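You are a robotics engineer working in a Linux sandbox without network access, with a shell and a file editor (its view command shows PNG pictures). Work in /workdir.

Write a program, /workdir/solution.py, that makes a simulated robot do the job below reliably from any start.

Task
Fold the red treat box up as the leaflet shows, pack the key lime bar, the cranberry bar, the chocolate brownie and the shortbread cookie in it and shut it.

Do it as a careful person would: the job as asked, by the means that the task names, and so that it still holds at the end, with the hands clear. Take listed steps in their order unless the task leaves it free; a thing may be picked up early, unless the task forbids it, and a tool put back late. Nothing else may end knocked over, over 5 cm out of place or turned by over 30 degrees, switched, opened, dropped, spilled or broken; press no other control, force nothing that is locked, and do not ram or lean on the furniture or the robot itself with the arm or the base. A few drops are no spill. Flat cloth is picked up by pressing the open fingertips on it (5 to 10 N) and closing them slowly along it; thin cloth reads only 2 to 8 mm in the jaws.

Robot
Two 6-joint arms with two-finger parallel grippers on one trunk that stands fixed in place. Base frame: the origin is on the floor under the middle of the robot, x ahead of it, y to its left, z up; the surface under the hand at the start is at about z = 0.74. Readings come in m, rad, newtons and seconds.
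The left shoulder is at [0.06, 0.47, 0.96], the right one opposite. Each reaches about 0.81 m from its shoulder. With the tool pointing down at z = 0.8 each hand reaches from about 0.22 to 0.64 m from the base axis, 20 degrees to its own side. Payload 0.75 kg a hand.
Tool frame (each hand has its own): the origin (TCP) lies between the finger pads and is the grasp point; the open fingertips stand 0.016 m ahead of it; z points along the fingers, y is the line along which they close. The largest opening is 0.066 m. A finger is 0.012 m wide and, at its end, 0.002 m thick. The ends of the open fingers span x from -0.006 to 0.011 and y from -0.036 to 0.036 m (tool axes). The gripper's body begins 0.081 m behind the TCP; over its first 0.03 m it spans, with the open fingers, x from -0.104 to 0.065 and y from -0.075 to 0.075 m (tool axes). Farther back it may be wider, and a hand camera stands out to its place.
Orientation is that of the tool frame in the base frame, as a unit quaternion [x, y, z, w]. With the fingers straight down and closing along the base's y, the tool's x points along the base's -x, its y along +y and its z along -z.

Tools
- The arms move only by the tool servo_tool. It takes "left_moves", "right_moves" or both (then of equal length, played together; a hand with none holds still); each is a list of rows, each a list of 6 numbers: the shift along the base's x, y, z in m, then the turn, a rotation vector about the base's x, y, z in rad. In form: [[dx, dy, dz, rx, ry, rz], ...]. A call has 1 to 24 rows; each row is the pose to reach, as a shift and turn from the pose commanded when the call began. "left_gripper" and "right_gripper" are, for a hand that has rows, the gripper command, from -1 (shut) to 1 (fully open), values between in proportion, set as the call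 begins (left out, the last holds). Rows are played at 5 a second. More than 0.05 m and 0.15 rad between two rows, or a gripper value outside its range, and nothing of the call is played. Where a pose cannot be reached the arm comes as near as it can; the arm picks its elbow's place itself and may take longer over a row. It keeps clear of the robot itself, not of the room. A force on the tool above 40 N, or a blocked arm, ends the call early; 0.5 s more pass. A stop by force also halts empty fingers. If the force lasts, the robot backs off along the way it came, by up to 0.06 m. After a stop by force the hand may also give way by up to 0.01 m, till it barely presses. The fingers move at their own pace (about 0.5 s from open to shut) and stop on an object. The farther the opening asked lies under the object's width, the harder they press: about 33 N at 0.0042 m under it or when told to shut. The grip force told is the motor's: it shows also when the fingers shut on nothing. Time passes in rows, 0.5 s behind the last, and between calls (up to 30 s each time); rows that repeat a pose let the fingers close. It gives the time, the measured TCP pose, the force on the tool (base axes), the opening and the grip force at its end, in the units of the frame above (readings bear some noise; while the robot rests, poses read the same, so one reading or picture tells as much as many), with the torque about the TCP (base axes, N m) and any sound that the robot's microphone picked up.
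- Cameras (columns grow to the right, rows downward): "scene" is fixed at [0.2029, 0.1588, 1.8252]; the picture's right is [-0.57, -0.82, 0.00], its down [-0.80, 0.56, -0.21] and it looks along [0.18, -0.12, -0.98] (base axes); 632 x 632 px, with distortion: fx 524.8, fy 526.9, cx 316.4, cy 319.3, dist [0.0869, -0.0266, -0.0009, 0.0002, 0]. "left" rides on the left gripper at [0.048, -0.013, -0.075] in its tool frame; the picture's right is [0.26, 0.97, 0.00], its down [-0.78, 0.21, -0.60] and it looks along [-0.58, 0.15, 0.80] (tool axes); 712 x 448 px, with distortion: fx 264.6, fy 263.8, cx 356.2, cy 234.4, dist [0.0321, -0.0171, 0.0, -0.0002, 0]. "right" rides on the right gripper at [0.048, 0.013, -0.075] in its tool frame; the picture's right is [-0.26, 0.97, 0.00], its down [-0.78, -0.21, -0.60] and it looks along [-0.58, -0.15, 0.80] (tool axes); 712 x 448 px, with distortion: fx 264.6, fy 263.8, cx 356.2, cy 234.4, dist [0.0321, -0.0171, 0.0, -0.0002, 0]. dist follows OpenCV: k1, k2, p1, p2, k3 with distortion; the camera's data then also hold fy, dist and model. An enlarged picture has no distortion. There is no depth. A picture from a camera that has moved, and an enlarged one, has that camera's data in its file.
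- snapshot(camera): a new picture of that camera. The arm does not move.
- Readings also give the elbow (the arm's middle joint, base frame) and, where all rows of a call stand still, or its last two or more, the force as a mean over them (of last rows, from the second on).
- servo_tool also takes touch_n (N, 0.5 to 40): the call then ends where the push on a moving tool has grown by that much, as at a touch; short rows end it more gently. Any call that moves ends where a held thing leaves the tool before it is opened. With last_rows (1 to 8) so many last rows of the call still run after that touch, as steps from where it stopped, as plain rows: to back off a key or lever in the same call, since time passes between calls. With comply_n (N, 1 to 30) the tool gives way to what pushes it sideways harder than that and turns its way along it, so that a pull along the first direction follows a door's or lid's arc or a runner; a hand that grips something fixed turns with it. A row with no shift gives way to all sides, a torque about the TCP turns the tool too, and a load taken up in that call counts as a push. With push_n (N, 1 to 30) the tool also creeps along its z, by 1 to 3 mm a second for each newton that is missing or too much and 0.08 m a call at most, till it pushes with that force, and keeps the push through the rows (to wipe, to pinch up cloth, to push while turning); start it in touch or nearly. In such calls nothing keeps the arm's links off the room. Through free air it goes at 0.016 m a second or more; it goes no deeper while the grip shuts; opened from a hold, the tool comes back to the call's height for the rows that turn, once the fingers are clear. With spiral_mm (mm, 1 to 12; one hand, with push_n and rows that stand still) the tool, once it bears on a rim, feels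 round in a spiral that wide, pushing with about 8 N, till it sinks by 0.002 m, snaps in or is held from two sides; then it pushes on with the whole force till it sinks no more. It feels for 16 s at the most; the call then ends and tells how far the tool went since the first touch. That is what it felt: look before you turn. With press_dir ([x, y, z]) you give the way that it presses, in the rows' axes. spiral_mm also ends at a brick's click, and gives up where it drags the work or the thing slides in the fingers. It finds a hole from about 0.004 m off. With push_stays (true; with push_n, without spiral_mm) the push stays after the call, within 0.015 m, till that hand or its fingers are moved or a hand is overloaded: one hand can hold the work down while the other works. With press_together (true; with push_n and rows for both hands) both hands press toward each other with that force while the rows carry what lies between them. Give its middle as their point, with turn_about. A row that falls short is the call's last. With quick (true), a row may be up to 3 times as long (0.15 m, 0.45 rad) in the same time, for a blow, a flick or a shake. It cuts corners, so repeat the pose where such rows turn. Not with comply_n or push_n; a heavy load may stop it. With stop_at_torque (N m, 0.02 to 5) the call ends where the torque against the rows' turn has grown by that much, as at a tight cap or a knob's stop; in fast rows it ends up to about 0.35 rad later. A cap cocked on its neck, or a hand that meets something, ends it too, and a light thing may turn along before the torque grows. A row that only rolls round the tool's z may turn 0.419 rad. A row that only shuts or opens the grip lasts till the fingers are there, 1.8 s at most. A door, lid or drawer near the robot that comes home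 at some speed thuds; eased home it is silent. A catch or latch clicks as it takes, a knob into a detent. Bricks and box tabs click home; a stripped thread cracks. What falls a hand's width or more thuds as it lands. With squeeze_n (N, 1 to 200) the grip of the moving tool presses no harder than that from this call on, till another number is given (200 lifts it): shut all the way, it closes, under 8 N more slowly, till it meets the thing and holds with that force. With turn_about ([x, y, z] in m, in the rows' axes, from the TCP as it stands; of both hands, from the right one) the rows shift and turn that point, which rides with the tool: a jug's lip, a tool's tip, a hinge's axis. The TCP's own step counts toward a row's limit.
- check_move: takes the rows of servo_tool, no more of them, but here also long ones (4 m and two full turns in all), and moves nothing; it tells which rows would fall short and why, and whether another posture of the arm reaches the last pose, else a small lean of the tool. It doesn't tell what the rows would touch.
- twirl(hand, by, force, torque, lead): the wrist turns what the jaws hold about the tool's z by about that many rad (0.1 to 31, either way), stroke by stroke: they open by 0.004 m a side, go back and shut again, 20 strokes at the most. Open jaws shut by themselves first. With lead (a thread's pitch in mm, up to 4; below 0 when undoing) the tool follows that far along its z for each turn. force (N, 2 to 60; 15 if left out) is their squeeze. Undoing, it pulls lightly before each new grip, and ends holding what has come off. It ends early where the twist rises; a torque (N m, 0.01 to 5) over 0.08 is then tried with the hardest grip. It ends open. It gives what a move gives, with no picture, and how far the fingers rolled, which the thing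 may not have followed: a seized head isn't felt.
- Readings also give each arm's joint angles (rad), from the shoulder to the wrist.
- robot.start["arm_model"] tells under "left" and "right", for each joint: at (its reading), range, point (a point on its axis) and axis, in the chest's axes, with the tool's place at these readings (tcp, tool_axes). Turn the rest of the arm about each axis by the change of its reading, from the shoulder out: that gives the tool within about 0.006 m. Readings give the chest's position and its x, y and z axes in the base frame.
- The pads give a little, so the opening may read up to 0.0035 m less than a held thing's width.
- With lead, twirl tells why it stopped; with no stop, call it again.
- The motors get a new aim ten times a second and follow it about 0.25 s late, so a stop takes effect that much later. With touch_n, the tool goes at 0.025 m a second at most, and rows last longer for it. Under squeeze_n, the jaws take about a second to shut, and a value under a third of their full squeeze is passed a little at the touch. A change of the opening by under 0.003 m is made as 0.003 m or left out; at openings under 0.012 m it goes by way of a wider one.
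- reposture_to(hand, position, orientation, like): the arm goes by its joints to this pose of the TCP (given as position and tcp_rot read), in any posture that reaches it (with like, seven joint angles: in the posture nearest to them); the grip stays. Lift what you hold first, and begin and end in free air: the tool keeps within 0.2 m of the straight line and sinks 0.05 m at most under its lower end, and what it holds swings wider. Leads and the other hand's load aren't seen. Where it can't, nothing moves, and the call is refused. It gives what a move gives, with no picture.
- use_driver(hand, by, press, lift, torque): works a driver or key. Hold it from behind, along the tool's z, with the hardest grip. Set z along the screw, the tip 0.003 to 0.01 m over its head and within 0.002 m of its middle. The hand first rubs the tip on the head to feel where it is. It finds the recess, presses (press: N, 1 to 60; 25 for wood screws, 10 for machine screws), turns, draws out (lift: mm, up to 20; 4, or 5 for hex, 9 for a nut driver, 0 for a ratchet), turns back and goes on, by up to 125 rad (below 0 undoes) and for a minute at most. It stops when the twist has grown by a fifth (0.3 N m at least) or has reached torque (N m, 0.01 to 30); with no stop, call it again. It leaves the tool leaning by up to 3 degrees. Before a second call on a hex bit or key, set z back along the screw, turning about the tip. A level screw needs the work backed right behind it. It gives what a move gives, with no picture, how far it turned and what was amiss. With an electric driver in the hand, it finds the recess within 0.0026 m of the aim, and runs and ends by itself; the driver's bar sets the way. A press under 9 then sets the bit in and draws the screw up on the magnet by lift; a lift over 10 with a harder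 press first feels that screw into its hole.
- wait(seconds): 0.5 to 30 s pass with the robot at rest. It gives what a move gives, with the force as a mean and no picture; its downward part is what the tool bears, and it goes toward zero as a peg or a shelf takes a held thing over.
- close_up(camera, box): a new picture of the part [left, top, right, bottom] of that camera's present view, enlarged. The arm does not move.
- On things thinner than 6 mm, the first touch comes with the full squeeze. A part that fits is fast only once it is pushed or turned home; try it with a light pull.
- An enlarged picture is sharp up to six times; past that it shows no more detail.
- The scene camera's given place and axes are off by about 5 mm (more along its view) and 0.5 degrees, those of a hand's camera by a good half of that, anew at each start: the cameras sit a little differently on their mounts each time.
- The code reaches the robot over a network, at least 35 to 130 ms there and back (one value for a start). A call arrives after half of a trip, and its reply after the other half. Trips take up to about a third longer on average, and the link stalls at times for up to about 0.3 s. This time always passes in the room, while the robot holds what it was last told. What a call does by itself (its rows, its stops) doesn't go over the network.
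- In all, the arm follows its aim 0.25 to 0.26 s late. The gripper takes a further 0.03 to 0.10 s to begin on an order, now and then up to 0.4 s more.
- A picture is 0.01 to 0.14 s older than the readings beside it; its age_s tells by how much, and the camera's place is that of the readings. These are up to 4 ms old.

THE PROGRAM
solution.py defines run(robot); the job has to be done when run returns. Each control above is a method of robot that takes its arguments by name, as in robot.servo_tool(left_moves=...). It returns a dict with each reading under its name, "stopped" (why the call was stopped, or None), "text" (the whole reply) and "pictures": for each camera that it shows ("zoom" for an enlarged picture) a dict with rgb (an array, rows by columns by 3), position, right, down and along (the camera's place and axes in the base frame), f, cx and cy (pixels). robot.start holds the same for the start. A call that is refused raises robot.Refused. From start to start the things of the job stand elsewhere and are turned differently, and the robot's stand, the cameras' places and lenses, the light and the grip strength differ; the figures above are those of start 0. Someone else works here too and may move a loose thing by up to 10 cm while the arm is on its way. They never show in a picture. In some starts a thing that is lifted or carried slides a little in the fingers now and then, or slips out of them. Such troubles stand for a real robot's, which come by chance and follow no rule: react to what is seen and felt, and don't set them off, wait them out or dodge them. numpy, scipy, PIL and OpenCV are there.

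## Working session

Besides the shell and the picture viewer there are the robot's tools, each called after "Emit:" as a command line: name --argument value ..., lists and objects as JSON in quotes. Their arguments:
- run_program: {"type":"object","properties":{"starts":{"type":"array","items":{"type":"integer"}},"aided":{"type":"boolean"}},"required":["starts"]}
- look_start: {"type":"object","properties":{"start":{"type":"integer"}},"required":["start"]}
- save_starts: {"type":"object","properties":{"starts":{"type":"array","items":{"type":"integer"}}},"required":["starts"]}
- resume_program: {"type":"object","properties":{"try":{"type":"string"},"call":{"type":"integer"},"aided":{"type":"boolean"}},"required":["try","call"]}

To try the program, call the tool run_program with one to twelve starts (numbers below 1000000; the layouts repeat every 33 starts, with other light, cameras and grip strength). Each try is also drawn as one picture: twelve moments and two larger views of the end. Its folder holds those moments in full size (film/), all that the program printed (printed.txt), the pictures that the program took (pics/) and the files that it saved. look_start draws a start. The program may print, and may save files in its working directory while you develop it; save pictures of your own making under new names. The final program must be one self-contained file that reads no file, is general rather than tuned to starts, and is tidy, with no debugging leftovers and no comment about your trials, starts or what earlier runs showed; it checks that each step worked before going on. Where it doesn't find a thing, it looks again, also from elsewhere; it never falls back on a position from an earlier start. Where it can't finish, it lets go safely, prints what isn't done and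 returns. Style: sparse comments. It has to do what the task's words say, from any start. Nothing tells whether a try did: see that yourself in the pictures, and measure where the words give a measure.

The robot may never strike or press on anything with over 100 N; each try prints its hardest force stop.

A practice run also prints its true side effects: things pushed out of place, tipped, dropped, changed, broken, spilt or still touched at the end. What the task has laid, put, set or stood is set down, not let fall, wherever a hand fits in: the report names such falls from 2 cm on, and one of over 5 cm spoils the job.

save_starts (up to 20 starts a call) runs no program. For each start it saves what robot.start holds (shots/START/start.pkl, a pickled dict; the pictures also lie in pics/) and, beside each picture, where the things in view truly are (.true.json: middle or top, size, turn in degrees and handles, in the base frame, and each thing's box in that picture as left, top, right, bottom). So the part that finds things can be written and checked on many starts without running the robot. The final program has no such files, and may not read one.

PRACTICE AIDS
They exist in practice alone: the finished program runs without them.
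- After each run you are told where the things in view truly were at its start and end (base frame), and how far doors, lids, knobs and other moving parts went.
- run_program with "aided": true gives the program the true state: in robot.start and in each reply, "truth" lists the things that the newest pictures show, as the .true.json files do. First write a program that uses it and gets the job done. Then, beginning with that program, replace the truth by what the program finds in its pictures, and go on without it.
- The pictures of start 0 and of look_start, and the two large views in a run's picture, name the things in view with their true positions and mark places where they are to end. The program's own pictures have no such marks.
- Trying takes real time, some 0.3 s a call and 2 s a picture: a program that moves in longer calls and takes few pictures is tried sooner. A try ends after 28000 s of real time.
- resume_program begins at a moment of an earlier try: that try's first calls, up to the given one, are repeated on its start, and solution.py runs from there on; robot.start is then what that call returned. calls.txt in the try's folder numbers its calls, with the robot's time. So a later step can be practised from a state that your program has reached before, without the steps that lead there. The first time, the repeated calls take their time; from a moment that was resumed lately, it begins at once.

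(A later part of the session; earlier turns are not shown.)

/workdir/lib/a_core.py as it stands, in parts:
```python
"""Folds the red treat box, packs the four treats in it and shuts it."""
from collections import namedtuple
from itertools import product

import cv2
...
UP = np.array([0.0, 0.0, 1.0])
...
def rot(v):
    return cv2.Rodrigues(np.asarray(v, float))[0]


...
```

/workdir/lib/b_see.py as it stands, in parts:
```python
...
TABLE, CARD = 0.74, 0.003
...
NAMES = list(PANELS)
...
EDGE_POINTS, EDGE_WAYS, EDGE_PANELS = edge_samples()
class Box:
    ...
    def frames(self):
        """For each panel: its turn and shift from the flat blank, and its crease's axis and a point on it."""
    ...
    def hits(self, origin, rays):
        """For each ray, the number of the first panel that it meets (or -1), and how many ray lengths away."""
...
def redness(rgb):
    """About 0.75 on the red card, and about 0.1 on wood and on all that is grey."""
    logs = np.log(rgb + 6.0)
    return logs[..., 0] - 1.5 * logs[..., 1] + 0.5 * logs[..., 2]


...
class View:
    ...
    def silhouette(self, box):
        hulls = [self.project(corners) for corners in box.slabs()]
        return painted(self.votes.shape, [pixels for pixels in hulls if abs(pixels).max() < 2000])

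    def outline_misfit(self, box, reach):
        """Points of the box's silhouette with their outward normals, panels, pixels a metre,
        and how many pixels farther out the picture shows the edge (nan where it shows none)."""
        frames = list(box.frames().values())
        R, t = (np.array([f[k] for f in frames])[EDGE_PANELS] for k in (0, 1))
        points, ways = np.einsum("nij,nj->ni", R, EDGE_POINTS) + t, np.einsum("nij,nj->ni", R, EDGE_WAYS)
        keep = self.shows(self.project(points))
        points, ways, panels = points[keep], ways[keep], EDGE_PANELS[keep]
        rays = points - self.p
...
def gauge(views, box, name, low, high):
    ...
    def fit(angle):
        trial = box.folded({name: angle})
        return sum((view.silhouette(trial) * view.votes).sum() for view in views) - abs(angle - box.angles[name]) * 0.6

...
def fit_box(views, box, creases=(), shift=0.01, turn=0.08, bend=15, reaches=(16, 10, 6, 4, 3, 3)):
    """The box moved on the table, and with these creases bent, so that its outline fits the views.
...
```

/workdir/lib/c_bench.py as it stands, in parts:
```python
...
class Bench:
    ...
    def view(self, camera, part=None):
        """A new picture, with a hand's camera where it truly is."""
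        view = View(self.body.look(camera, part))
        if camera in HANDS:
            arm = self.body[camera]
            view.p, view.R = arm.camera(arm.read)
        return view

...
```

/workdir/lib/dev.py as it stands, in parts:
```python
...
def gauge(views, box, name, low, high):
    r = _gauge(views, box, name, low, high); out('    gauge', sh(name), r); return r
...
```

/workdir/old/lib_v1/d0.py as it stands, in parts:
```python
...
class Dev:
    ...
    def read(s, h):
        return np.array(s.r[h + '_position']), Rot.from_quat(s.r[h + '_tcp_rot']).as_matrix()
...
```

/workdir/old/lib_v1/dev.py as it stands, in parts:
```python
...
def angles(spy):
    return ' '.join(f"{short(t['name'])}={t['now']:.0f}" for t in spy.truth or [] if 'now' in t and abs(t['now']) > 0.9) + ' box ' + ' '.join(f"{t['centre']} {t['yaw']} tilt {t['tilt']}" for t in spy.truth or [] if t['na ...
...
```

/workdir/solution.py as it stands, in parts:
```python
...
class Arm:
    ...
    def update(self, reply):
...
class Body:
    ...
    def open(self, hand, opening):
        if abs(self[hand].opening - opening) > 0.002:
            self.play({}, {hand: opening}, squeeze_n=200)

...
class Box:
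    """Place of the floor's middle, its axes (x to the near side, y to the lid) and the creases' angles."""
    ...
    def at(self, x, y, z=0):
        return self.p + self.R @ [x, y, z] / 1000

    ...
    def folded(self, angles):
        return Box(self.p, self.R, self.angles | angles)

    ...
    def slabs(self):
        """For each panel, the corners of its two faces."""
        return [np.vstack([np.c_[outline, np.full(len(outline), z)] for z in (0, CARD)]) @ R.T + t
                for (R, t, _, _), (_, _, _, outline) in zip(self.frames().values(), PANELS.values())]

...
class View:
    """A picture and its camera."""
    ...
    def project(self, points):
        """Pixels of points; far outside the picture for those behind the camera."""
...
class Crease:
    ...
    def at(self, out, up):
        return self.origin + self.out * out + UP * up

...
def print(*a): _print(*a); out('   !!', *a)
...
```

```bash
cd /workdir; for s in 0 13; do echo == $s; grep -v '^\[ck' runs/051_start$s/dev.txt | grep -v 'see ... 0\.[0]' | cut -c1-170; done
```

```text
== 0
c6 t5 survey [0.4338 0.0976 0.74  ] 145.8
c30 t36 calibrate left True [2.  1.7 3.1 2.7 2.8 0.8 1.1 0.9 4.1 1.3] [ 0.6 -0.3  0.3 -2.   0.4 -2.9] [-7. -1. -3.]
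c54 t65 calibrate right True [1.  1.  1.  1.3 1.3 1.3 0.4 1.4 3.2 1.5] [ 0.5  0.5 -0.9 -0.6  0.1 -0.9] [-8.  1. -0.]
  offset [-0.0087  0.0013 -0.001 ]
   c57 t67 box(-19,-12,-34.2) mm0.020  err(0,0,0.0)
    c59 see key 0.84 [0.407 0.366]  err[-1. -0.] -1
    c59 see cra 0.67 [0.51  0.396]  err[-5.  1.] 4
    c59 see cho 0.54 [0.631 0.375]  err[-5.  1.] -3
    c61 see key 0.75 [0.408 0.365]  err[-0. -1.] -1
    c61 see cra 0.68 [0.513 0.394]  err[-2. -1.] 1
    c61 see cho 0.64 [0.635 0.375]  err[-1.  1.] 0
    c64 see sho 0.59 [ 0.345 -0.412]  err[4. 1.] 0
c65 t79 SLIDE THE BOX INTO PLACE
   c78 t100 box(-9,-13,-9.4) mm0.021  err(0,1,-0.8)
   c91 t119 box(-5,-5,-3.3) mm0.021  err(1,0,-1.0)
c91 t119 PRISE UP THE FAR SIDE
    c94 grip w61.4 g10.0
    prise far side False
   c102 t141 box(-6,-3,-2.9) mm0.020  err(0,1,-0.3)
    c105 grip w62.2 g13.1
    prise far side True
   c113 t163 box(3,-5,-2.0) mm0.019  err(-0,1,-1.2)
c113 t163 PRISE UP THE NEAR SIDE
    c116 grip w55.5 g9.8
    prise near side True
   c124 t185 box(1,-4,-2.5) mm0.017  err(-0,1,-0.7)
c124 t185 FOLD THE FAR SIDE UP
   c143 t221 box(1,-6,-2.0) mm0.027 ffe=-42 err(0,1,-0.2)
    gauge fs 93
c143 t221 FOLD THE NEAR SIDE UP
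   c163 t261 box(-1,-9,-2.0) mm0.043 nfe=-39 ffe=-42 err(0,1,-1.2)
    gauge ns 99
c163 t261 FOLD THE EARS IN
   c169 t276  stopped in row 24 (left hand): the arm was blocked (hand on something outside); the commanded pose is now the measured one
   !! fold the ears in: stopped in row 24 (left hand): the arm was blocked (hand on something outside); the commanded pose is now the measured one
   c177 t286 box(-46,-316,37.2) mm0.695 ns=93 fs=110 nfe=-39 ffe=-52 fbe=-42 back=6 err(86,51,4.6) tilt54
   !! ne(), tries)
                                    ~~~~~~~~~~~^^
  File "solution.py", line 1586, in g
    def g(s, *a, **k): r = f(s, *a, **k); after(s, r, *a, **k); return r
                                          ~~~~~^^^^^^^^^^^^^^^
  File "solution.py", line 1595, in _locate
    if t and t['n'] > spy.n - 2 and np.linalg.norm((np.array(t['centre']) + spy.off - j.box.p)[:2]) > 0.02: raise RuntimeError('box mislocated')
                                                                                                            ^^^^^^^^^^^^^^^^^^^^^^^^^^^^^^^^^^^^
RuntimeError: box mislocated

== 13
c6 t5 survey [0.4385 0.1257 0.74  ] 175.9
c30 t36 calibrate left True [1.7 0.9 2.1 3.4 1.2 2.  1.3 0.9 1.9 2. ] [ 0.5 -0.1 -0.  -1.8 -3.1  2. ] [-6.  8. -3.]
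c50 t60 calibrate right True [0.6 1.3 1.4 0.8 3.  1.3 0.6 1.2 0.9 2.7] [-0.5  0.1  0.   0.6  0.2 -3.6] [ 1. 12.  0.]
  offset [ 0.0037  0.0096 -0.001 ]
   c53 t62 box(-24,-41,-4.1) mm0.023  err(0,0,0.0)
    c55 see key 0.82 [0.42  0.403]  err[ 0. -1.] 0
    c55 see cra 0.74 [0.66  0.365]  err[-3. -1.] 1
    c55 see cho 0.52 [0.64  0.145]  err[-9.  0.] -1
    c57 see key 0.70 [0.42  0.403]  err[ 0. -1.] 0
    c57 see cra 0.78 [0.66  0.364]  err[-3. -2.] 1
    c60 see sho 0.52 [ 0.399 -0.257]  err[-6.  0.] 0
c61 t74 MOVE THE SHORTBREAD COOKIE ASIDE
    plan right sho [ 0.399 -0.257] -> [ 0.4  -0.34] ((30, 0, 0), -9)
    c63 see sho 0.56 [ 0.402 -0.256]  err[-3.  1.] 0
    c65 see sho 0.37 [ 0.402 -0.256]  err[-3.  1.] 0
    c67 grip w49.4 g4.7
c73 t94 SLIDE THE BOX INTO PLACE
   c86 t112 box(-3,-5,-0.6) mm0.024  err(-2,-1,0.4)
c86 t112 PRISE UP THE FAR SIDE
    c89 grip w62.9 g9.7
    prise far side False
   c97 t134 box(-5,-4,0.1) mm0.020  err(-0,0,-0.2)
    c100 grip w61.4 g11.4
    prise far side True
   c108 t156 box(4,-3,1.8) mm0.022 fs=16 err(-0,-1,0.1)
c108 t156 PRISE UP THE NEAR SIDE
    c111 grip w55.1 g9.6
    prise near side True
   c119 t178 box(-1,-3,1.3) mm0.020 fs=16 err(-0,-0,0.6)
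c119 t178 FOLD THE FAR SIDE UP
   c138 t214 box(-2,-6,1.6) mm0.034 fs=95 ffe=-43 err(-1,0,0.3)
    gauge fs 99
c138 t214 FOLD THE NEAR SIDE UP
   c158 t253 box(-3,-8,1.4) mm0.044 fs=95 nfe=-37 ffe=-43 err(-1,-0,0.4)
    gauge ns 99
c158 t253 FOLD THE EARS IN
   c181 t305 box(13,-11,11.7) mm0.041 fs=95 nfe=6 ffe=-2 err(0,1,0.2)
    gauge ffe 81
    gauge nfe 75
c181 t305 FOLD THE EARS IN
c181 t305 SLIDE THE BOX INTO PLACE
   c194 t325 box(-0,3,1.7) mm0.037 fs=95 nfe=6 ffe=-2 err(-1,-0,0.2)
   c217 t378 box(39,7,-15.4) mm0.023 ns=87 nfe=6 ffe=-7 fbe=-18 err(-1,-0,0.3)
    gauge fbe 93
    gauge nbe -33
c217 t378 SLIDE THE BOX INTO PLACE
   c230 t399 box(-2,-7,-3.5) mm0.026 ns=87 nfe=6 ffe=-7 err(-1,-1,0.4)
   c247 t434 box(-66,-38,20.8) mm0.034 ns=94 fs=86 nfe=5 ffe=-7 err(-1,-0,0.1)
    gauge fbe -15
    gauge nbe 93
c247 t434 MOVE THE CHOCOLATE BROWNIE ASIDE
    plan left cho [0.64  0.145] -> [0.58 0.3 ] ((270, 30, 0), -6)
    c249 see cho 0.67 [0.647 0.144]  err[-2. -1.] 5
    c251 see cho 0.59 [0.652 0.144]  err[ 3. -1.] 8
   !! move the chocolate brownie aside: the left hand cannot reach [0.654 0.144 0.77 ]
c253 t445 SLIDE THE BOX INTO PLACE
   c266 t465 box(-9,-4,6.7) mm0.040 fs=86 nfe=5 ffe=-7 err(-1,1,0.2)
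   c279 t483 box(-5,4,1.7) mm0.037 fs=86 nfe=5 ffe=-7 err(-1,-0,0.2)
   c296 t518 box(-6,3,2.3) mm0.036 fs=86 nfe=5 ffe=-3 err(-0,-1,0.6)
    gauge fbe 93
    gauge nbe 93
c296 t518 STAND THE FRONT WALL UP
c296 t518 PRISE UP THE INNER
    c300 grip w48.1 g9.9
    prise inner True
   c309 t543 box(-7,5,2.3) mm0.025 fs=86 nfe=6 ffe=-3 inner=10 err(-1,-0,0.6)
   c316 t559  stopped in row 4 (left hand): the arm was blocked (hand on something outside); the commanded pose is now the measured one
   !! stand the front wall up: stopped in row 4 (left hand): the arm was blocked (hand on something outside); the commanded pose is now the measured one
   c322 t565 box(-24,13,-4.9) mm0.053 ns=72 nfe=6 ffe=-4 inner=31 err(-1,-1,-0.2)
    gauge front 12
c322 t565 PRISE UP THE INNER
    c326 grip w35.9 g6.1
    prise inner True
   c335 t588 box(-25,17,-5.0) mm0.038 ns=72 nfe=7 ffe=-4 inner=35 err(-1,-0,-0.1)
   c342 t603  stopped in row 4 (left hand): the arm was blocked (hand on something outside); the commanded pose is now the measured one
   !! stand the front wall up: stopped in row 4 (left hand): the arm was blocked (hand on something outside); the commanded pose is now the measured one
   c348 t610 box(-39,23,-10.9) mm0.039 ns=68 nfe=6 ffe=-4 inner=35 err(-1,-0,-0.2)
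    gauge front 15
c348 t610 SLIDE THE BOX INTO PLACE
   c361 t629 box(-16,2,-4.4) mm0.035 ns=69 nfe=6 ffe=-4 inner=35 err(-1,-0,0.3)
   c374 t648 box(-9,-0,-3.2) mm0.035 ns=69 nfe=6 ffe=-4 inner=35 err(-1,-0,0.1)
c374 t648 PRISE UP THE INNER
    c378 grip w35.6 g5.3
    prise inner True
   c387 t669 box(-10,4,-3.2) mm0.035 ns=68 nfe=7 ffe=-4 inner=36 err(-2,0,0.1)
   c394 t684  stopped in row 4 (left hand): the arm was blocked (hand on something outside); the commanded pose is now the measured one
   !! stand the front wall up: stopped in row 4 (left hand): the arm was blocked (hand on something outside); the commanded pose is now the measured one
   c400 t691 box(-25,12,-9.0) mm0.037 ns=66 nfe=6 ffe=-4 inner=36 err(-1,-1,-0.1)
    gauge front 15
c400 t691 PRISE UP THE INNER
    c404 grip w35.6 g4.8
    prise inner True
   c413 t713 box(-25,16,-9.1) mm0.038 ns=66 nfe=7 ffe=-4 inner=37 err(-0,-0,0.0)
   c420 t728  stopped in row 4 (left hand): the arm was blocked (hand on something outside); the commanded pose is now the measured one
   !! stand the front wall up: stopped in row 4 (left hand): the arm was blocked (hand on something outside); the commanded pose is now the measured one
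   c426 t734 box(-37,22,-14.2) mm0.035 ns=65 nfe=6 ffe=-4 inner=37 err(-1,-0,0.1)
    gauge front 15
   !! STOPPED fold_front could not stand the front wall up
```

View /workdir/runs/051_start0/film.png

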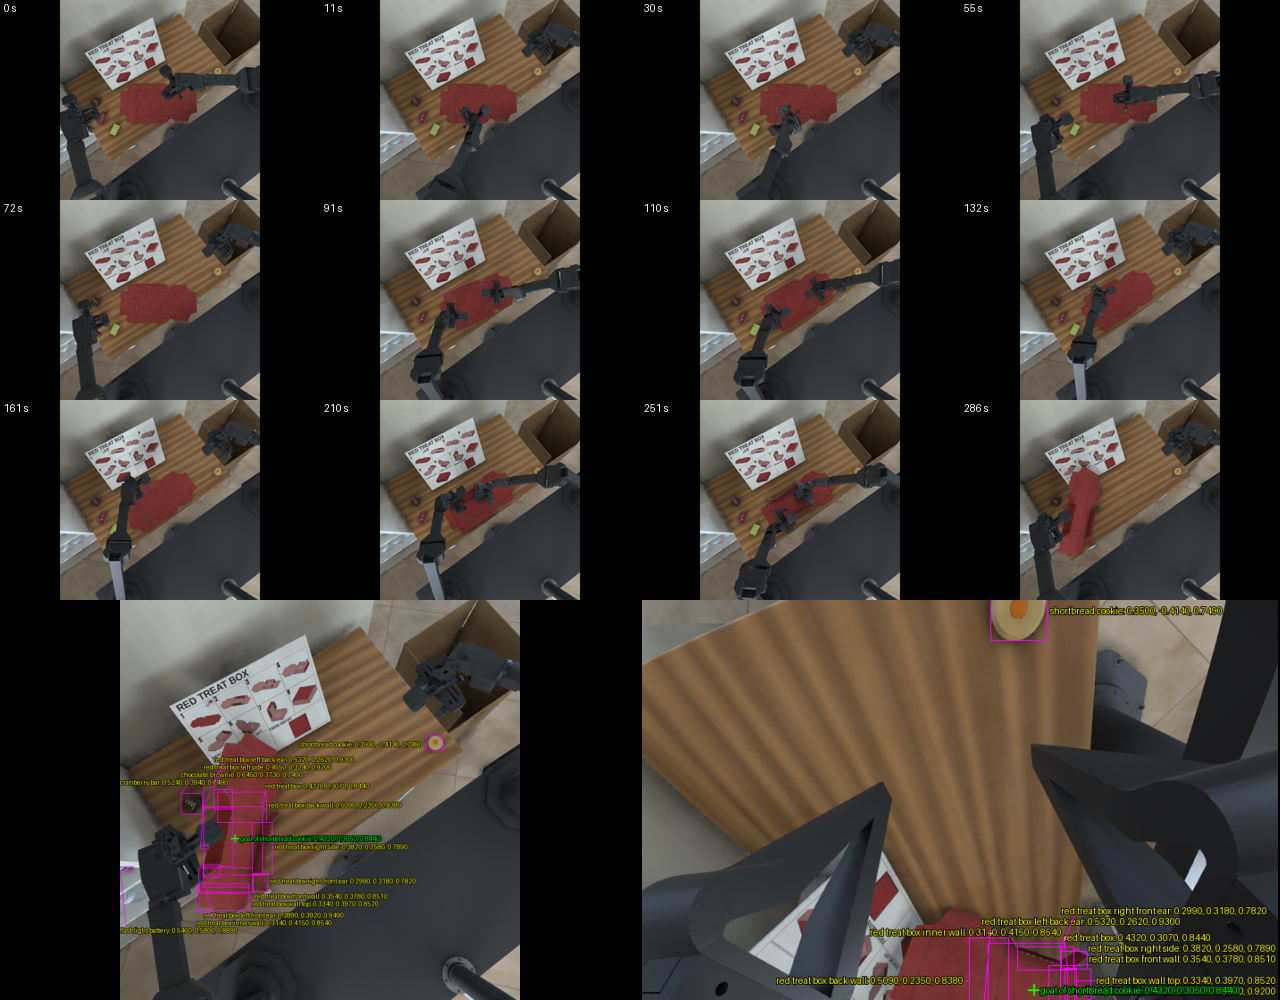

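```bash
cd /workdir && ls old/lib_v1; grep -n "def fold_ear" -A32 old/lib_v1/*.py | cut -d- -f3- | head -60; grep -n "def bulge" -A12 old/lib_v1/*.py | cut -d- -f3-; grep -n "fold_ear" exp/e2[3-9].py exp/e3*.py old/lib_v1/*.py | cut -c1-220
```

```text
a_core.py
b_see.py
b_treat.py
c_cal.py
d0.py
dev.py
k0.py

        """Sweeps an ear in far past square, pushing low down so that its side wall stays upright."""
        axes, opening = self.tool(min(side * (10 + 5 * end), 0), -end * 40, (0, end)), 0.044
        outward = axes[:, 1] * np.sign(axes[:, 1] @ self.box.way(side, 0))

        def pose(degrees, push=0):
            onward = self.box.way(-side * cos(degrees), -end * sin(degrees))
            spot = self.box.at(side * (87 - 42 * sin(degrees)), end * (78 + 42 * cos(degrees)), 14)
            tip = spot - onward * (bulge(axes, outward, onward, 0.031) + CARD / 2)
            return Pose(tip - outward * opening / 2, axes, onward * push)

        name = f"{SIDES[side]} {'front' if end < 0 else 'back'} ear"
        start = pose(now - 10).shifted(outward * 0.008)
        self.approach(hand, start, opening, 0.07)
        self.body.move(**{hand: [start.shifted(UP * 0.015), (start, 0.008),
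                                 *[(pose(a, 1.5), 0.009) for a in np.linspace(now, angle, 2 + int((angle - now) / 12))]]})
        self.body.wait(6)
        SAY('ear', self, hand, name, ang(self, SIDES[side] + ' side'))
        self.body.move(**{hand: [(pose(a), 0.012) for a in np.linspace(angle, 55, 8)[1:]]})
        self.lift(hand)

    def on_inner_wall(self, front, top, inner, down):
        """Box y and z (mm) of the inner wall's face, this far down from its crease, and the way into that face."""
        a, b, c = np.cumsum([front, top, inner])
        return (np.array([-81.5 - 48.1 * cos(a) - 6.8 * cos(b) - down * cos(c) - 2 * sin(c),
                          1.5 + 48.1 * sin(a) + 6.8 * sin(b) + down * sin(c) - 2 * cos(c)]), np.array([sin(c), cos(c)]))

    def astride_front(self, spot, finger, lean, opening=66, force=(0, 0)):
        """The pose with the outer (-1) or the inner (1) fingertip at this box y and z."""
        y, z = np.array(spot) - finger * opening / 2 * np.array([cos(lean), sin(lean)])
        return Pose(self.box.at(0, y, z), self.tool(0, lean, (1, 0)), self.box.way(0, *force))

    def raise_front(self):
old/lib_v1/c_cal.py:371:def bulge(axes, outward, way, rise):
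    """How far the finger on the outward side stands out that way from its tip, up to this height over it."""
    back, sense = np.linspace(0, 0.05, 26)[:, None], np.sign(axes[:, 1] @ outward)
    corners = np.vstack([([x, y * sense, 0] + back * [wider, thicker * sense, -1]) @ axes.T
                         for x, wider in ((-0.0045, -0.39), (0.0045, 0.21)) for y, thicker in ((0, 0.07), (0.002, 0.41))])
    return (corners[corners[:, 2] < rise] @ way).max()


class Crease:
    """A crease of a panel that lies on the table, at one place along it."""

    def __init__(self, box, name, along, width=None):
        _, way, distance, outline = PANELS[name]
exp/e24.py:14:            for side in (-1, 1): j.fold_ear(hand, side, end); j.box.angles[f"{SIDES[side]} {'front' if end < 0 else 'back'} ear"] = 80
exp/e30.py:4:    for s in (-1, 1): j.fold_ear('right', s, 1, 158, 72); j.box.angles[SIDES[s] + ' back ear'] = 92
old/lib_v1/c_cal.py:201:    def fold_ear(self, hand, side, end, angle=138, now=-35):
```

```bash
cd /workdir && grep -n "fold_ear\|ears" old/lib_v1/d0.py exp/e2[2-5].py | cut -c1-250; sed -n 1,30p exp/e24.py | cut -c1-220; ls runs/051_start13/film runs/051_start13/pics | tr '\n' ' ' | cut -c1-1200; sed -n 158,182p runs/051_start13/calls.txt | cut -c1-150
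```

```text
exp/e24.py:14:            for side in (-1, 1): j.fold_ear(hand, side, end); j.box.angles[f"{SIDES[side]} {'front' if end < 0 else 'back'} ear"] = 80
exp/e24.py:16:        checkpoint(j, 'ears')
exp/e25.py:2:    j = restore(robot, '039_start18', 'ears'); b = j.body
def run(robot):
    j = restore(robot, '024_start18', 'prised'); b = j.body
    def look(*names):
        v, sp, n = j.locate(creases=names); print('SEEN', [round(j.box.angles[k]) for k in names], n, '| true', tr(j))
    try:
        for n, along, lean in (('far side', -30, (15, 30)), ('near side', -25, (-15, 42))):
            j.hold('right', 0, 50, 22, 40)
            j.overfold('left', Crease(j.box, n, along), j.tool(*lean, (0, -1)), 155, 14.5); j.lift('right'); j.rest(*HANDS); j.box.angles[n] = 90
            for e in ('front', 'back'): j.box.angles[f'{n[:-5]} {e} ear'] = -26
            look()
        checkpoint(j, 'sides')
        for hand, other, y, end in (('left', 'right', 50, -1), ('right', 'left', -108, 1)):
            j.hold(other, 0, y, 22, 40)
            for side in (-1, 1): j.fold_ear(hand, side, end); j.box.angles[f"{SIDES[side]} {'front' if end < 0 else 'back'} ear"] = 80
            j.lift(other); j.rest(*HANDS); look()
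        checkpoint(j, 'ears')
        print(j.prise('left', Crease(j.box, 'inner', 0, 0.0449), j.tool(8, 0, (1, 0)))); j.box.angles['top'] = 10; look(); checkpoint(j, 'prised')
        j.hold('right', 0, 62, 22, 42)
        j.raise_front(); checkpoint(j, 'raised')
        j.roll_front(); checkpoint(j, 'pinched')
        j.seat_tabs()
        b.move(left=[b["left"].goal().pressing((0, 0, 0))]); b.open("left", 0.04); j.lift('left'); j.lift('right'); j.rest(*HANDS); zm(j, 0, -80, 0.25, 30); print(tr(j)); checkpoint(j, 'rolled')
    finally: save()
runs/051_start13/film: 00_0s.png 01_30s.png 02_55s.png 03_93s.png 04_117s.png 05_167s.png 06_214s.png 07_310s.png 08_388s.png 09_542s.png 10_634s.png 11_735s.png  runs/051_start13/pics: 000_left.json 000_left.png 000_right.json 000_right.png 000_scene.json 000_scene.png 001_scene.json 001_scene.png 002_zoom.json 002_zoom.png 005_scene.json 005_scene.png 006_zoom.json 006_zoom.png 008_left.json 008_left.png 011_left.json 011_left.png 013_left.json 013_left.png 018_left.json 018_left.png 023_left.json 023_left.png 025_left.json 025_left.png 027_left.json 027_left.png 030_left.json 030_left.png 032_left.json 032_left.png 035_left.json 035_left.png 037_right.json 037_right.png 039_right.json 039_right.png 042_right.json 042_right.png 044_right.json 044_right.png 046_right.json 046_right.png 049_right.json 049_right.png 051_right.json 051_right.png 054_right.json 054_right.png 056_right.json 056_right.png 059_right.json 059_right.png 061_left.json 061_left.png 062_right.json 062_right.png 064_left.json 064_left.png 067_left.json 067_left.png 070_right.json 070_right.png 074_right.json 074_right.png 076_right.json 076_right.png 102_left.json 102_left.png 103_right.json 103_right.png 116_
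158 253.1 s snapshot
159 255.4 s servo_tool
160 257.1 s reposture_to
161 259.4 s servo_tool
162 260.5 s servo_tool
163 262.2 s reposture_to
164 267.7 s servo_tool
165 268.5 s servo_tool
166 275.1 s wait
167 277.1 s servo_tool
168 278.7 s servo_tool
169 280.1 s reposture_to
170 285.5 s servo_tool
171 286.3 s servo_tool
172 292.9 s wait
173 295.0 s servo_tool
174 296.6 s servo_tool
175 298.6 s reposture_to
176 300.0 s servo_tool
177 302.3 s servo_tool
178 304.0 s reposture_to
179 305.2 s servo_tool
180 305.3 s snapshot
181 305.4 s snapshot
182 308.2 s servo_tool
```

```bash
cd /workdir && cat > tools/lib.py <<'EOF'
import sys,pickle,numpy as np,cv2,glob,json,os
from PIL import Image
G={}; exec(compile(''.join(open(f'/workdir/lib/{n}.py').read() for n in ('a_core','b_see','b_treat','c_bench','d_fold','e_pack','f_job')),'solution.py','exec'),G); globals().update({k:v for k,v in G.items() if not k.startswith('__')})
np.set_printoptions(precision=4,suppress=True,linewidth=200)
TRUE = {'near side':'right side','far side':'left side','near front ear':'right front ear','far front ear':'left front ear','near back ear':'right back ear','far back ear':'left back ear','front':'front wall','top':'wall top','inner':'inner wall','back':'back wall','lid':'lid','flap':'lid flap','near wing':'right lid wing','far wing':'left lid wing'}
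def load(run):
    """list of (record, View) for a run's pictures"""
    R=pickle.load(open(f'/workdir/runs/{run}/views.pkl','rb')); files=sorted(f for f in glob.glob(f'/workdir/runs/{run}/pics/*.png') if '/000_' not in f)
    files=files[len(files)-len(R):] if len(files)>len(R) else files
    for r,f in zip(R,files): r['file']=f
    return R
def view_of(r):
    v=View(dict(r['lens'],rgb=np.array(Image.open(r['file']).convert('RGB')))); v.p,v.R=r['p'],r['R']; return v
def box_of(r): return Box(*r['box'][1:])
def true_angles(*rs):
    return {n:r['truth']['red treat box '+t]['now'] for r in rs for n,t in TRUE.items() if 'red treat box '+t in r['truth']}
def draw(v,box=None,k=1,col=(0,255,255),crop=None):
    im=cv2.resize(v.picture['rgb'][...,::-1],None,fx=k,fy=k,interpolation=cv2.INTER_CUBIC).copy()
    if box is not None:
        for s in box.slabs():
            px=v.project(s[:len(s)//2])
            if abs(px).max()<2000: cv2.polylines(im,[np.round(((px+0.5)*k-0.5)*16).astype(np.int32)],True,col,1,cv2.LINE_AA,4)
    if crop is not None:
        px=v.project(crop); c=px.mean(0); w=max(np.ptp(px,axis=0))/2+6; im=cv2.resize(cv2.getRectSubPix(im,(int(2*w*k),int(2*w*k)),tuple(map(float,c*k))),(380,380),interpolation=cv2.INTER_AREA)
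    return im
def sheet(T,cols,out='/workdir/view/m.png'):
    T=list(T)
    while len(T)%cols: T.append(T[0]*0)
    cv2.imwrite(out,np.vstack([np.hstack(T[i:i+cols]) for i in range(0,len(T),cols)]))
EOF
cat > /tmp/a.py <<'EOF'
exec(open('/workdir/tools/lib.py').read())
R=load('051_start13'); T=[]
for n in (158,181):
    rs=[r for r in R if r['n'] in (n-1,n)]; nxt=[r for r in R if r['n']>n][0]
    print([(r['n'],r['file'][-13:]) for r in rs],true_angles(*rs)); b=box_of(nxt); b=b.folded(true_angles(*rs))
    crop=[b.at(x,y,z) for x in (-130,130) for y in (-150,140) for z in (0,50)]
    for r in rs: T+=[draw(view_of(r),None,2,crop=crop)]
    T+=[draw(view_of(rs[0]),b,2,crop=crop)]
sheet(T,3)
EOF
python3 /tmp/a.py
```

```text
[(157, '/187_left.png'), (158, '188_right.png')] {'far side': 94.8, 'near front ear': -37.3, 'far front ear': -42.9, 'front': 0.0, 'top': 0.1, 'inner': -0.0, 'lid': -0.1, 'flap': 0.0, 'near wing': 0.2, 'far wing': 0.3}
[(180, '/213_left.png'), (181, '214_right.png')] {'far side': 95.1, 'near front ear': 6.4, 'far front ear': -2.3, 'front': 0.3, 'top': 0.8, 'inner': 1.1, 'lid': -0.2, 'flap': 0.0, 'near wing': 0.2, 'far wing': 0.3}
```

View /workdir/view/m.png

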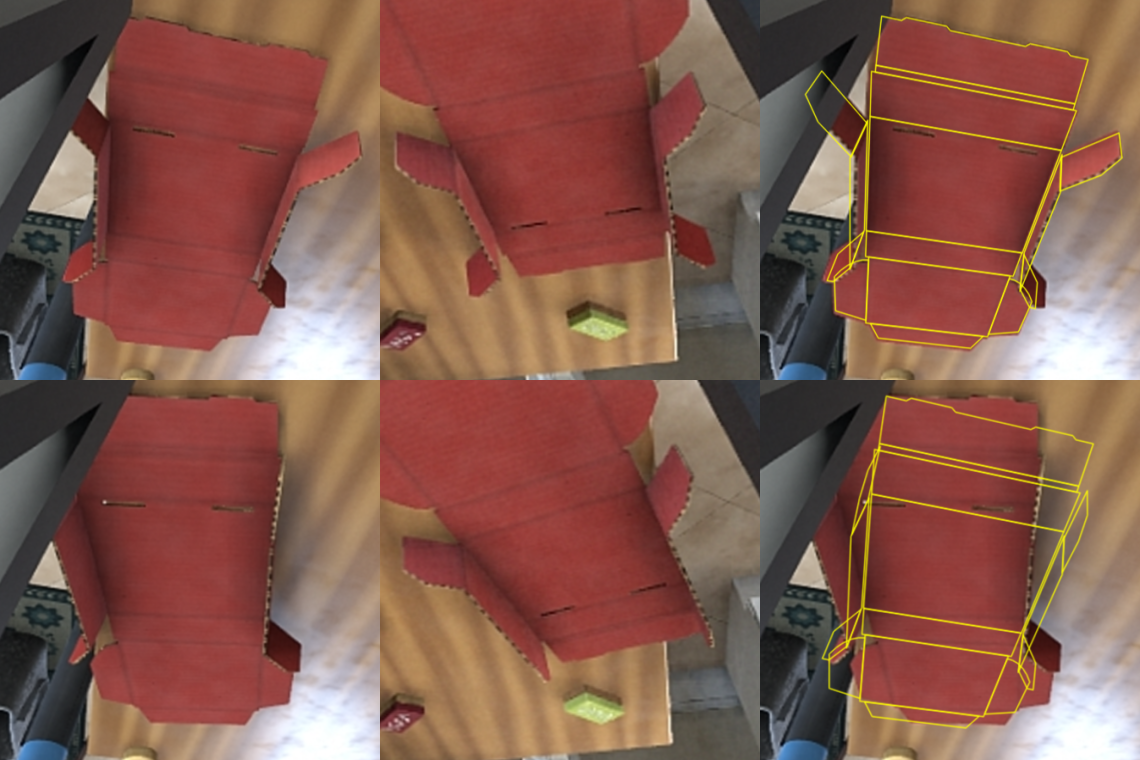

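```bash
cd /workdir && cat runs/051_start13/pics/002_zoom.json | head -c 700; echo; cat > tools/sub.py <<'EOF'
def sub(f,a,b):
    f=f if '/' in f else [x for x in __import__('glob').glob('/workdir/lib/*.py') if x.split('/')[-1].startswith(f)][0]
    s=open(f).read(); assert s.count(a)==1,(f,a,s.count(a)); open(f,'w').write(s.replace(a,b))
def cut(f,a,b,new):
    """replace from the start of a up to (not including) b"""
    f=f if '/' in f else [x for x in __import__('glob').glob('/workdir/lib/*.py') if x.split('/')[-1].startswith(f)][0]
    s=open(f).read(); assert s.count(a)==1,(f,a,s.count(a)); i=s.index(a); k=s.index(b,i+1) if b else len(s); open(f,'w').write(s[:i]+new+s[k:])
EOF
cat > /tmp/a.py <<'EOF'
exec(open('/workdir/tools/lib.py').read())
R=load('051_start13'); T=[]
rs=[r for r in R if r['n'] in (157,158)]
for r in rs:
    v=view_of(r); red=redness(cv2.GaussianBlur(v.picture['rgb'].astype(np.float32),(0,0),0.6)); bh=cv2.morphologyEx(np.clip(red,0.1,0.8),cv2.MORPH_BLACKHAT,np.ones((5,5)))
    b=box_of(r); c=v.project(b.at(0,0,0)).astype(int); s=np.s_[max(c[1]-130,0):max(c[1]-130,0)+240,c[0]-130:c[0]+130]
    T+=[cv2.resize(np.dstack([np.clip(bh[s]*600,0,255).astype(np.uint8)]*3),None,fx=2,fy=2)]
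sheet(T,2)
EOF
python3 /tmp/a.py
```

```text
{"position": [0.0259, -0.0132, 2.0858], "right": [0.169, -0.9856, 0.0], "down": [-0.9322, -0.1599, -0.3246], "along": [0.3199, 0.0549, -0.9458], "f": 1097.2, "cx": 323.6, "cy": 269.0, "age_s": 0.034}Traceback (most recent call last):
  File "/tmp/a.py", line 8, in <module>
    sheet(T,2)
    ~~~~~^^^^^
  File "<string>", line 29, in sheet
    return _nx.concatenate(arrs, 1, dtype=dtype, casting=casting)
           ~~~~~~~~~~~~~~~^^^^^^^^^^^^^^^^^^^^^^^^^^^^^^^^^^^^^^^
ValueError: all the input array dimensions except for the concatenation axis must match exactly, but along dimension 0, the array at index 0 has size 480 and the array at index 1 has size 478
```

View /workdir/view/m.png

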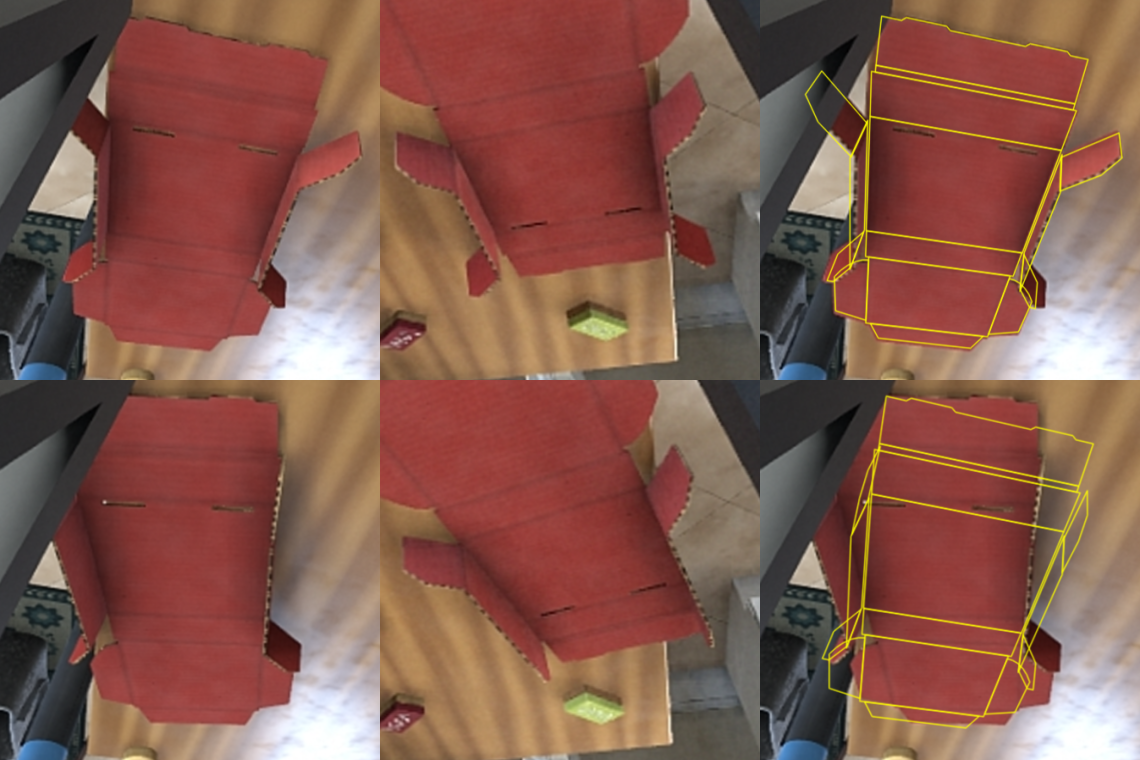

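```bash
cd /workdir && sed -i 's/+240,/+230,/' /tmp/a.py && python3 /tmp/a.py
```

```text
(no output)
```

View /workdir/view/m.png

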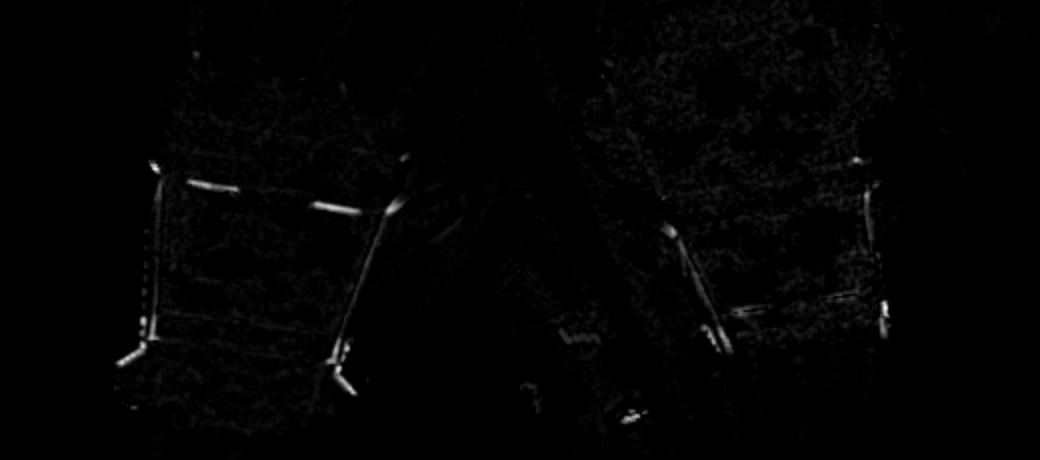

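```bash
cd /workdir && python3 - <<'EOF'
exec(open('tools/sub.py').read())
sub('a_','from collections import namedtuple\n','from collections import namedtuple\nfrom functools import cached_property\n')
sub('b_see','''    def outline_misfit(self, box, reach):''','''    @cached_property
    def seams(self):
        """Thin lines across the red, as the card's cut edges make them."""
        red = np.clip(redness(cv2.GaussianBlur(self.picture["rgb"].astype(np.float32), (0, 0), 0.6)), 0.1, 0.8)
        return np.clip(cv2.morphologyEx(red, cv2.MORPH_BLACKHAT, np.ones((5, 5))) - 0.05, 0, 0.15).astype(np.float32)

    def backing(self, box, name):
        """How well the picture bears out the box's silhouette and this panel's cut edges."""
        R, t = box.frames()[name][:2]
        points = (EDGE_POINTS[EDGE_PANELS == NAMES.index(name)][::2] + UP * CARD / 2) @ R.T + t
        seams = cv2.remap(self.seams, self.project(points)[None].astype(np.float32), None, cv2.INTER_LINEAR)[0]
        return (self.silhouette(box) * self.votes).sum() + 150 * seams[box.hits(self.p, points - self.p)[1] > 0.98].sum()

    def outline_misfit(self, box, reach):''')
sub('b_see','''        trial = box.folded({name: angle})
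        return sum((view.silhouette(trial) * view.votes).sum() for view in views) - abs(angle - box.angles[name]) * 0.6''','''        return sum(view.backing(box.folded({name: angle}), name) for view in views) - abs(angle - box.angles[name]) * 0.6''')
EOF
cat > /tmp/a.py <<'EOF'
exec(open('/workdir/tools/lib.py').read())
import time
for run,ns in (('051_start13',(138,158,181,217,247,296,348)),('051_start0',(143,163)),('051_start6',(164,184))):
  R=load(run)
  for n in ns:
    rs=[r for r in R if r['n'] in (n-1,n)]
    if len(rs)<2: print('none',[r['n'] for r in R][-8:]); continue
    V=[view_of(r) for r in rs]; t=true_angles(*rs); b=box_of(rs[0]); T=rs[0]['truth']['red treat box']
    b=Box([*(np.array(T['centre'])+rs[0]['off'])[:2],TABLE],rot(UP*np.radians(T['yaw'])),b.angles); b.angles|={k:(0 if 'front' in k and n>170 and '13' in run else -30) for k in NAMES if 'ear' in k and b.angles[k]}
    bent=[k for k in NAMES if b.angles[k] or 'ear' in k]; t0=time.time()
    for k in bent:
        if 'ear' in k: b.angles[k]=gauge(V,b,k,-60,110)
    g=dict(b.angles)
    f,sp,inl=fit_box(V,b,bent,bend=8,reaches=(12,8,5,3,3))
    print(run[-2:],n,' '.join(f"{''.join(w[0] for w in k.split())}={g[k]}>{f.angles[k]:.0f}±{s:.1f}({t.get(k,np.nan):.0f})" for k,s in zip(bent,sp[3:])),f'{time.time()-t0:.1f}s')
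EOF
python3 /tmp/a.py
```

```text
13 138 ns=15>12±1.5(nan) nfe=0>0±0.9(0) nbe=3>1±1.2(nan) nw=3>-1±0.9(0) fs=90>98±0.3(95) ffe=-36>-42±0.7(-43) fbe=-30>-42±0.6(nan) 3.0s
13 158 ns=99>96±0.3(nan) nfe=-36>-38±0.8(-37) nbe=-39>-37±0.5(nan) nw=3>-1±1.0(0) fs=90>98±0.3(95) ffe=-39>-42±0.6(-43) fbe=-30>-42±0.6(nan) 2.6s
13 181 ns=87>90±0.4(nan) nfe=87>86±7.5(6) nbe=-36>-36±0.5(nan) nw=0>1±1.0(0) fs=90>98±0.4(95) ffe=90>90±7.7(-2) fbe=-33>-42±0.7(nan) 2.8s
13 217 ns=87>89±0.3(87) nfe=6>6±1.0(6) nbe=-30>-35±2.8(nan) nw=3>-2±2.6(nan) fs=90>89±0.4(nan) ffe=-6>-7±0.5(-7) fbe=-9>2±1.1(-18) 2.5s
13 247 ns=96>97±0.3(94) nfe=6>6±0.5(5) nbe=0>0±8.0(nan) nw=0>2±0.8(0) fs=90>90±0.3(86) ffe=0>-6±0.4(-7) fbe=-15>-17±0.9(nan) 2.5s
13 296 ns=105>98±0.3(nan) nfe=3>4±0.7(5) nbe=-12>-9±1.6(nan) nw=3>-1±0.9(0) fs=90>88±0.4(86) ffe=-3>-2±0.5(-3) fbe=87>87±8.0(nan) 2.8s
13 348 f=12>-1±0.6(-0) i=11>40±1.2(35) ns=72>71±0.4(68) nfe=6>7±0.6(6) nbe=-6>5±0.7(nan) nw=0>1±1.0(0) fs=90>95±0.4(nan) ffe=6>-2±0.6(-4) fbe=93>93±7.8(nan) 2.7s
t0 143 ns=12>16±1.6(nan) nfe=0>0±0.9(0) nbe=3>0±1.4(nan) nw=-6>2±1.2(0) fs=90>98±0.3(nan) ffe=-39>-42±0.6(-42) fbe=-36>-42±0.6(nan) 2.5s
t0 163 ns=96>98±0.3(nan) nfe=-36>-37±0.7(-39) nbe=-36>-38±0.6(nan) nw=-9>1±1.2(0) fs=90>98±0.4(nan) ffe=-36>-42±0.6(-42) fbe=-39>-42±0.6(nan) 2.7s
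none [145, 146, 164, 165, 183, 184, 197, 198]
t6 184 ns=102>98±0.3(nan) nfe=-39>-38±0.8(-37) nbe=-39>-37±0.6(nan) nw=0>1±1.0(0) fs=90>99±0.4(95) ffe=-39>-42±0.6(-44) fbe=-33>-43±0.6(nan) 2.8s
```

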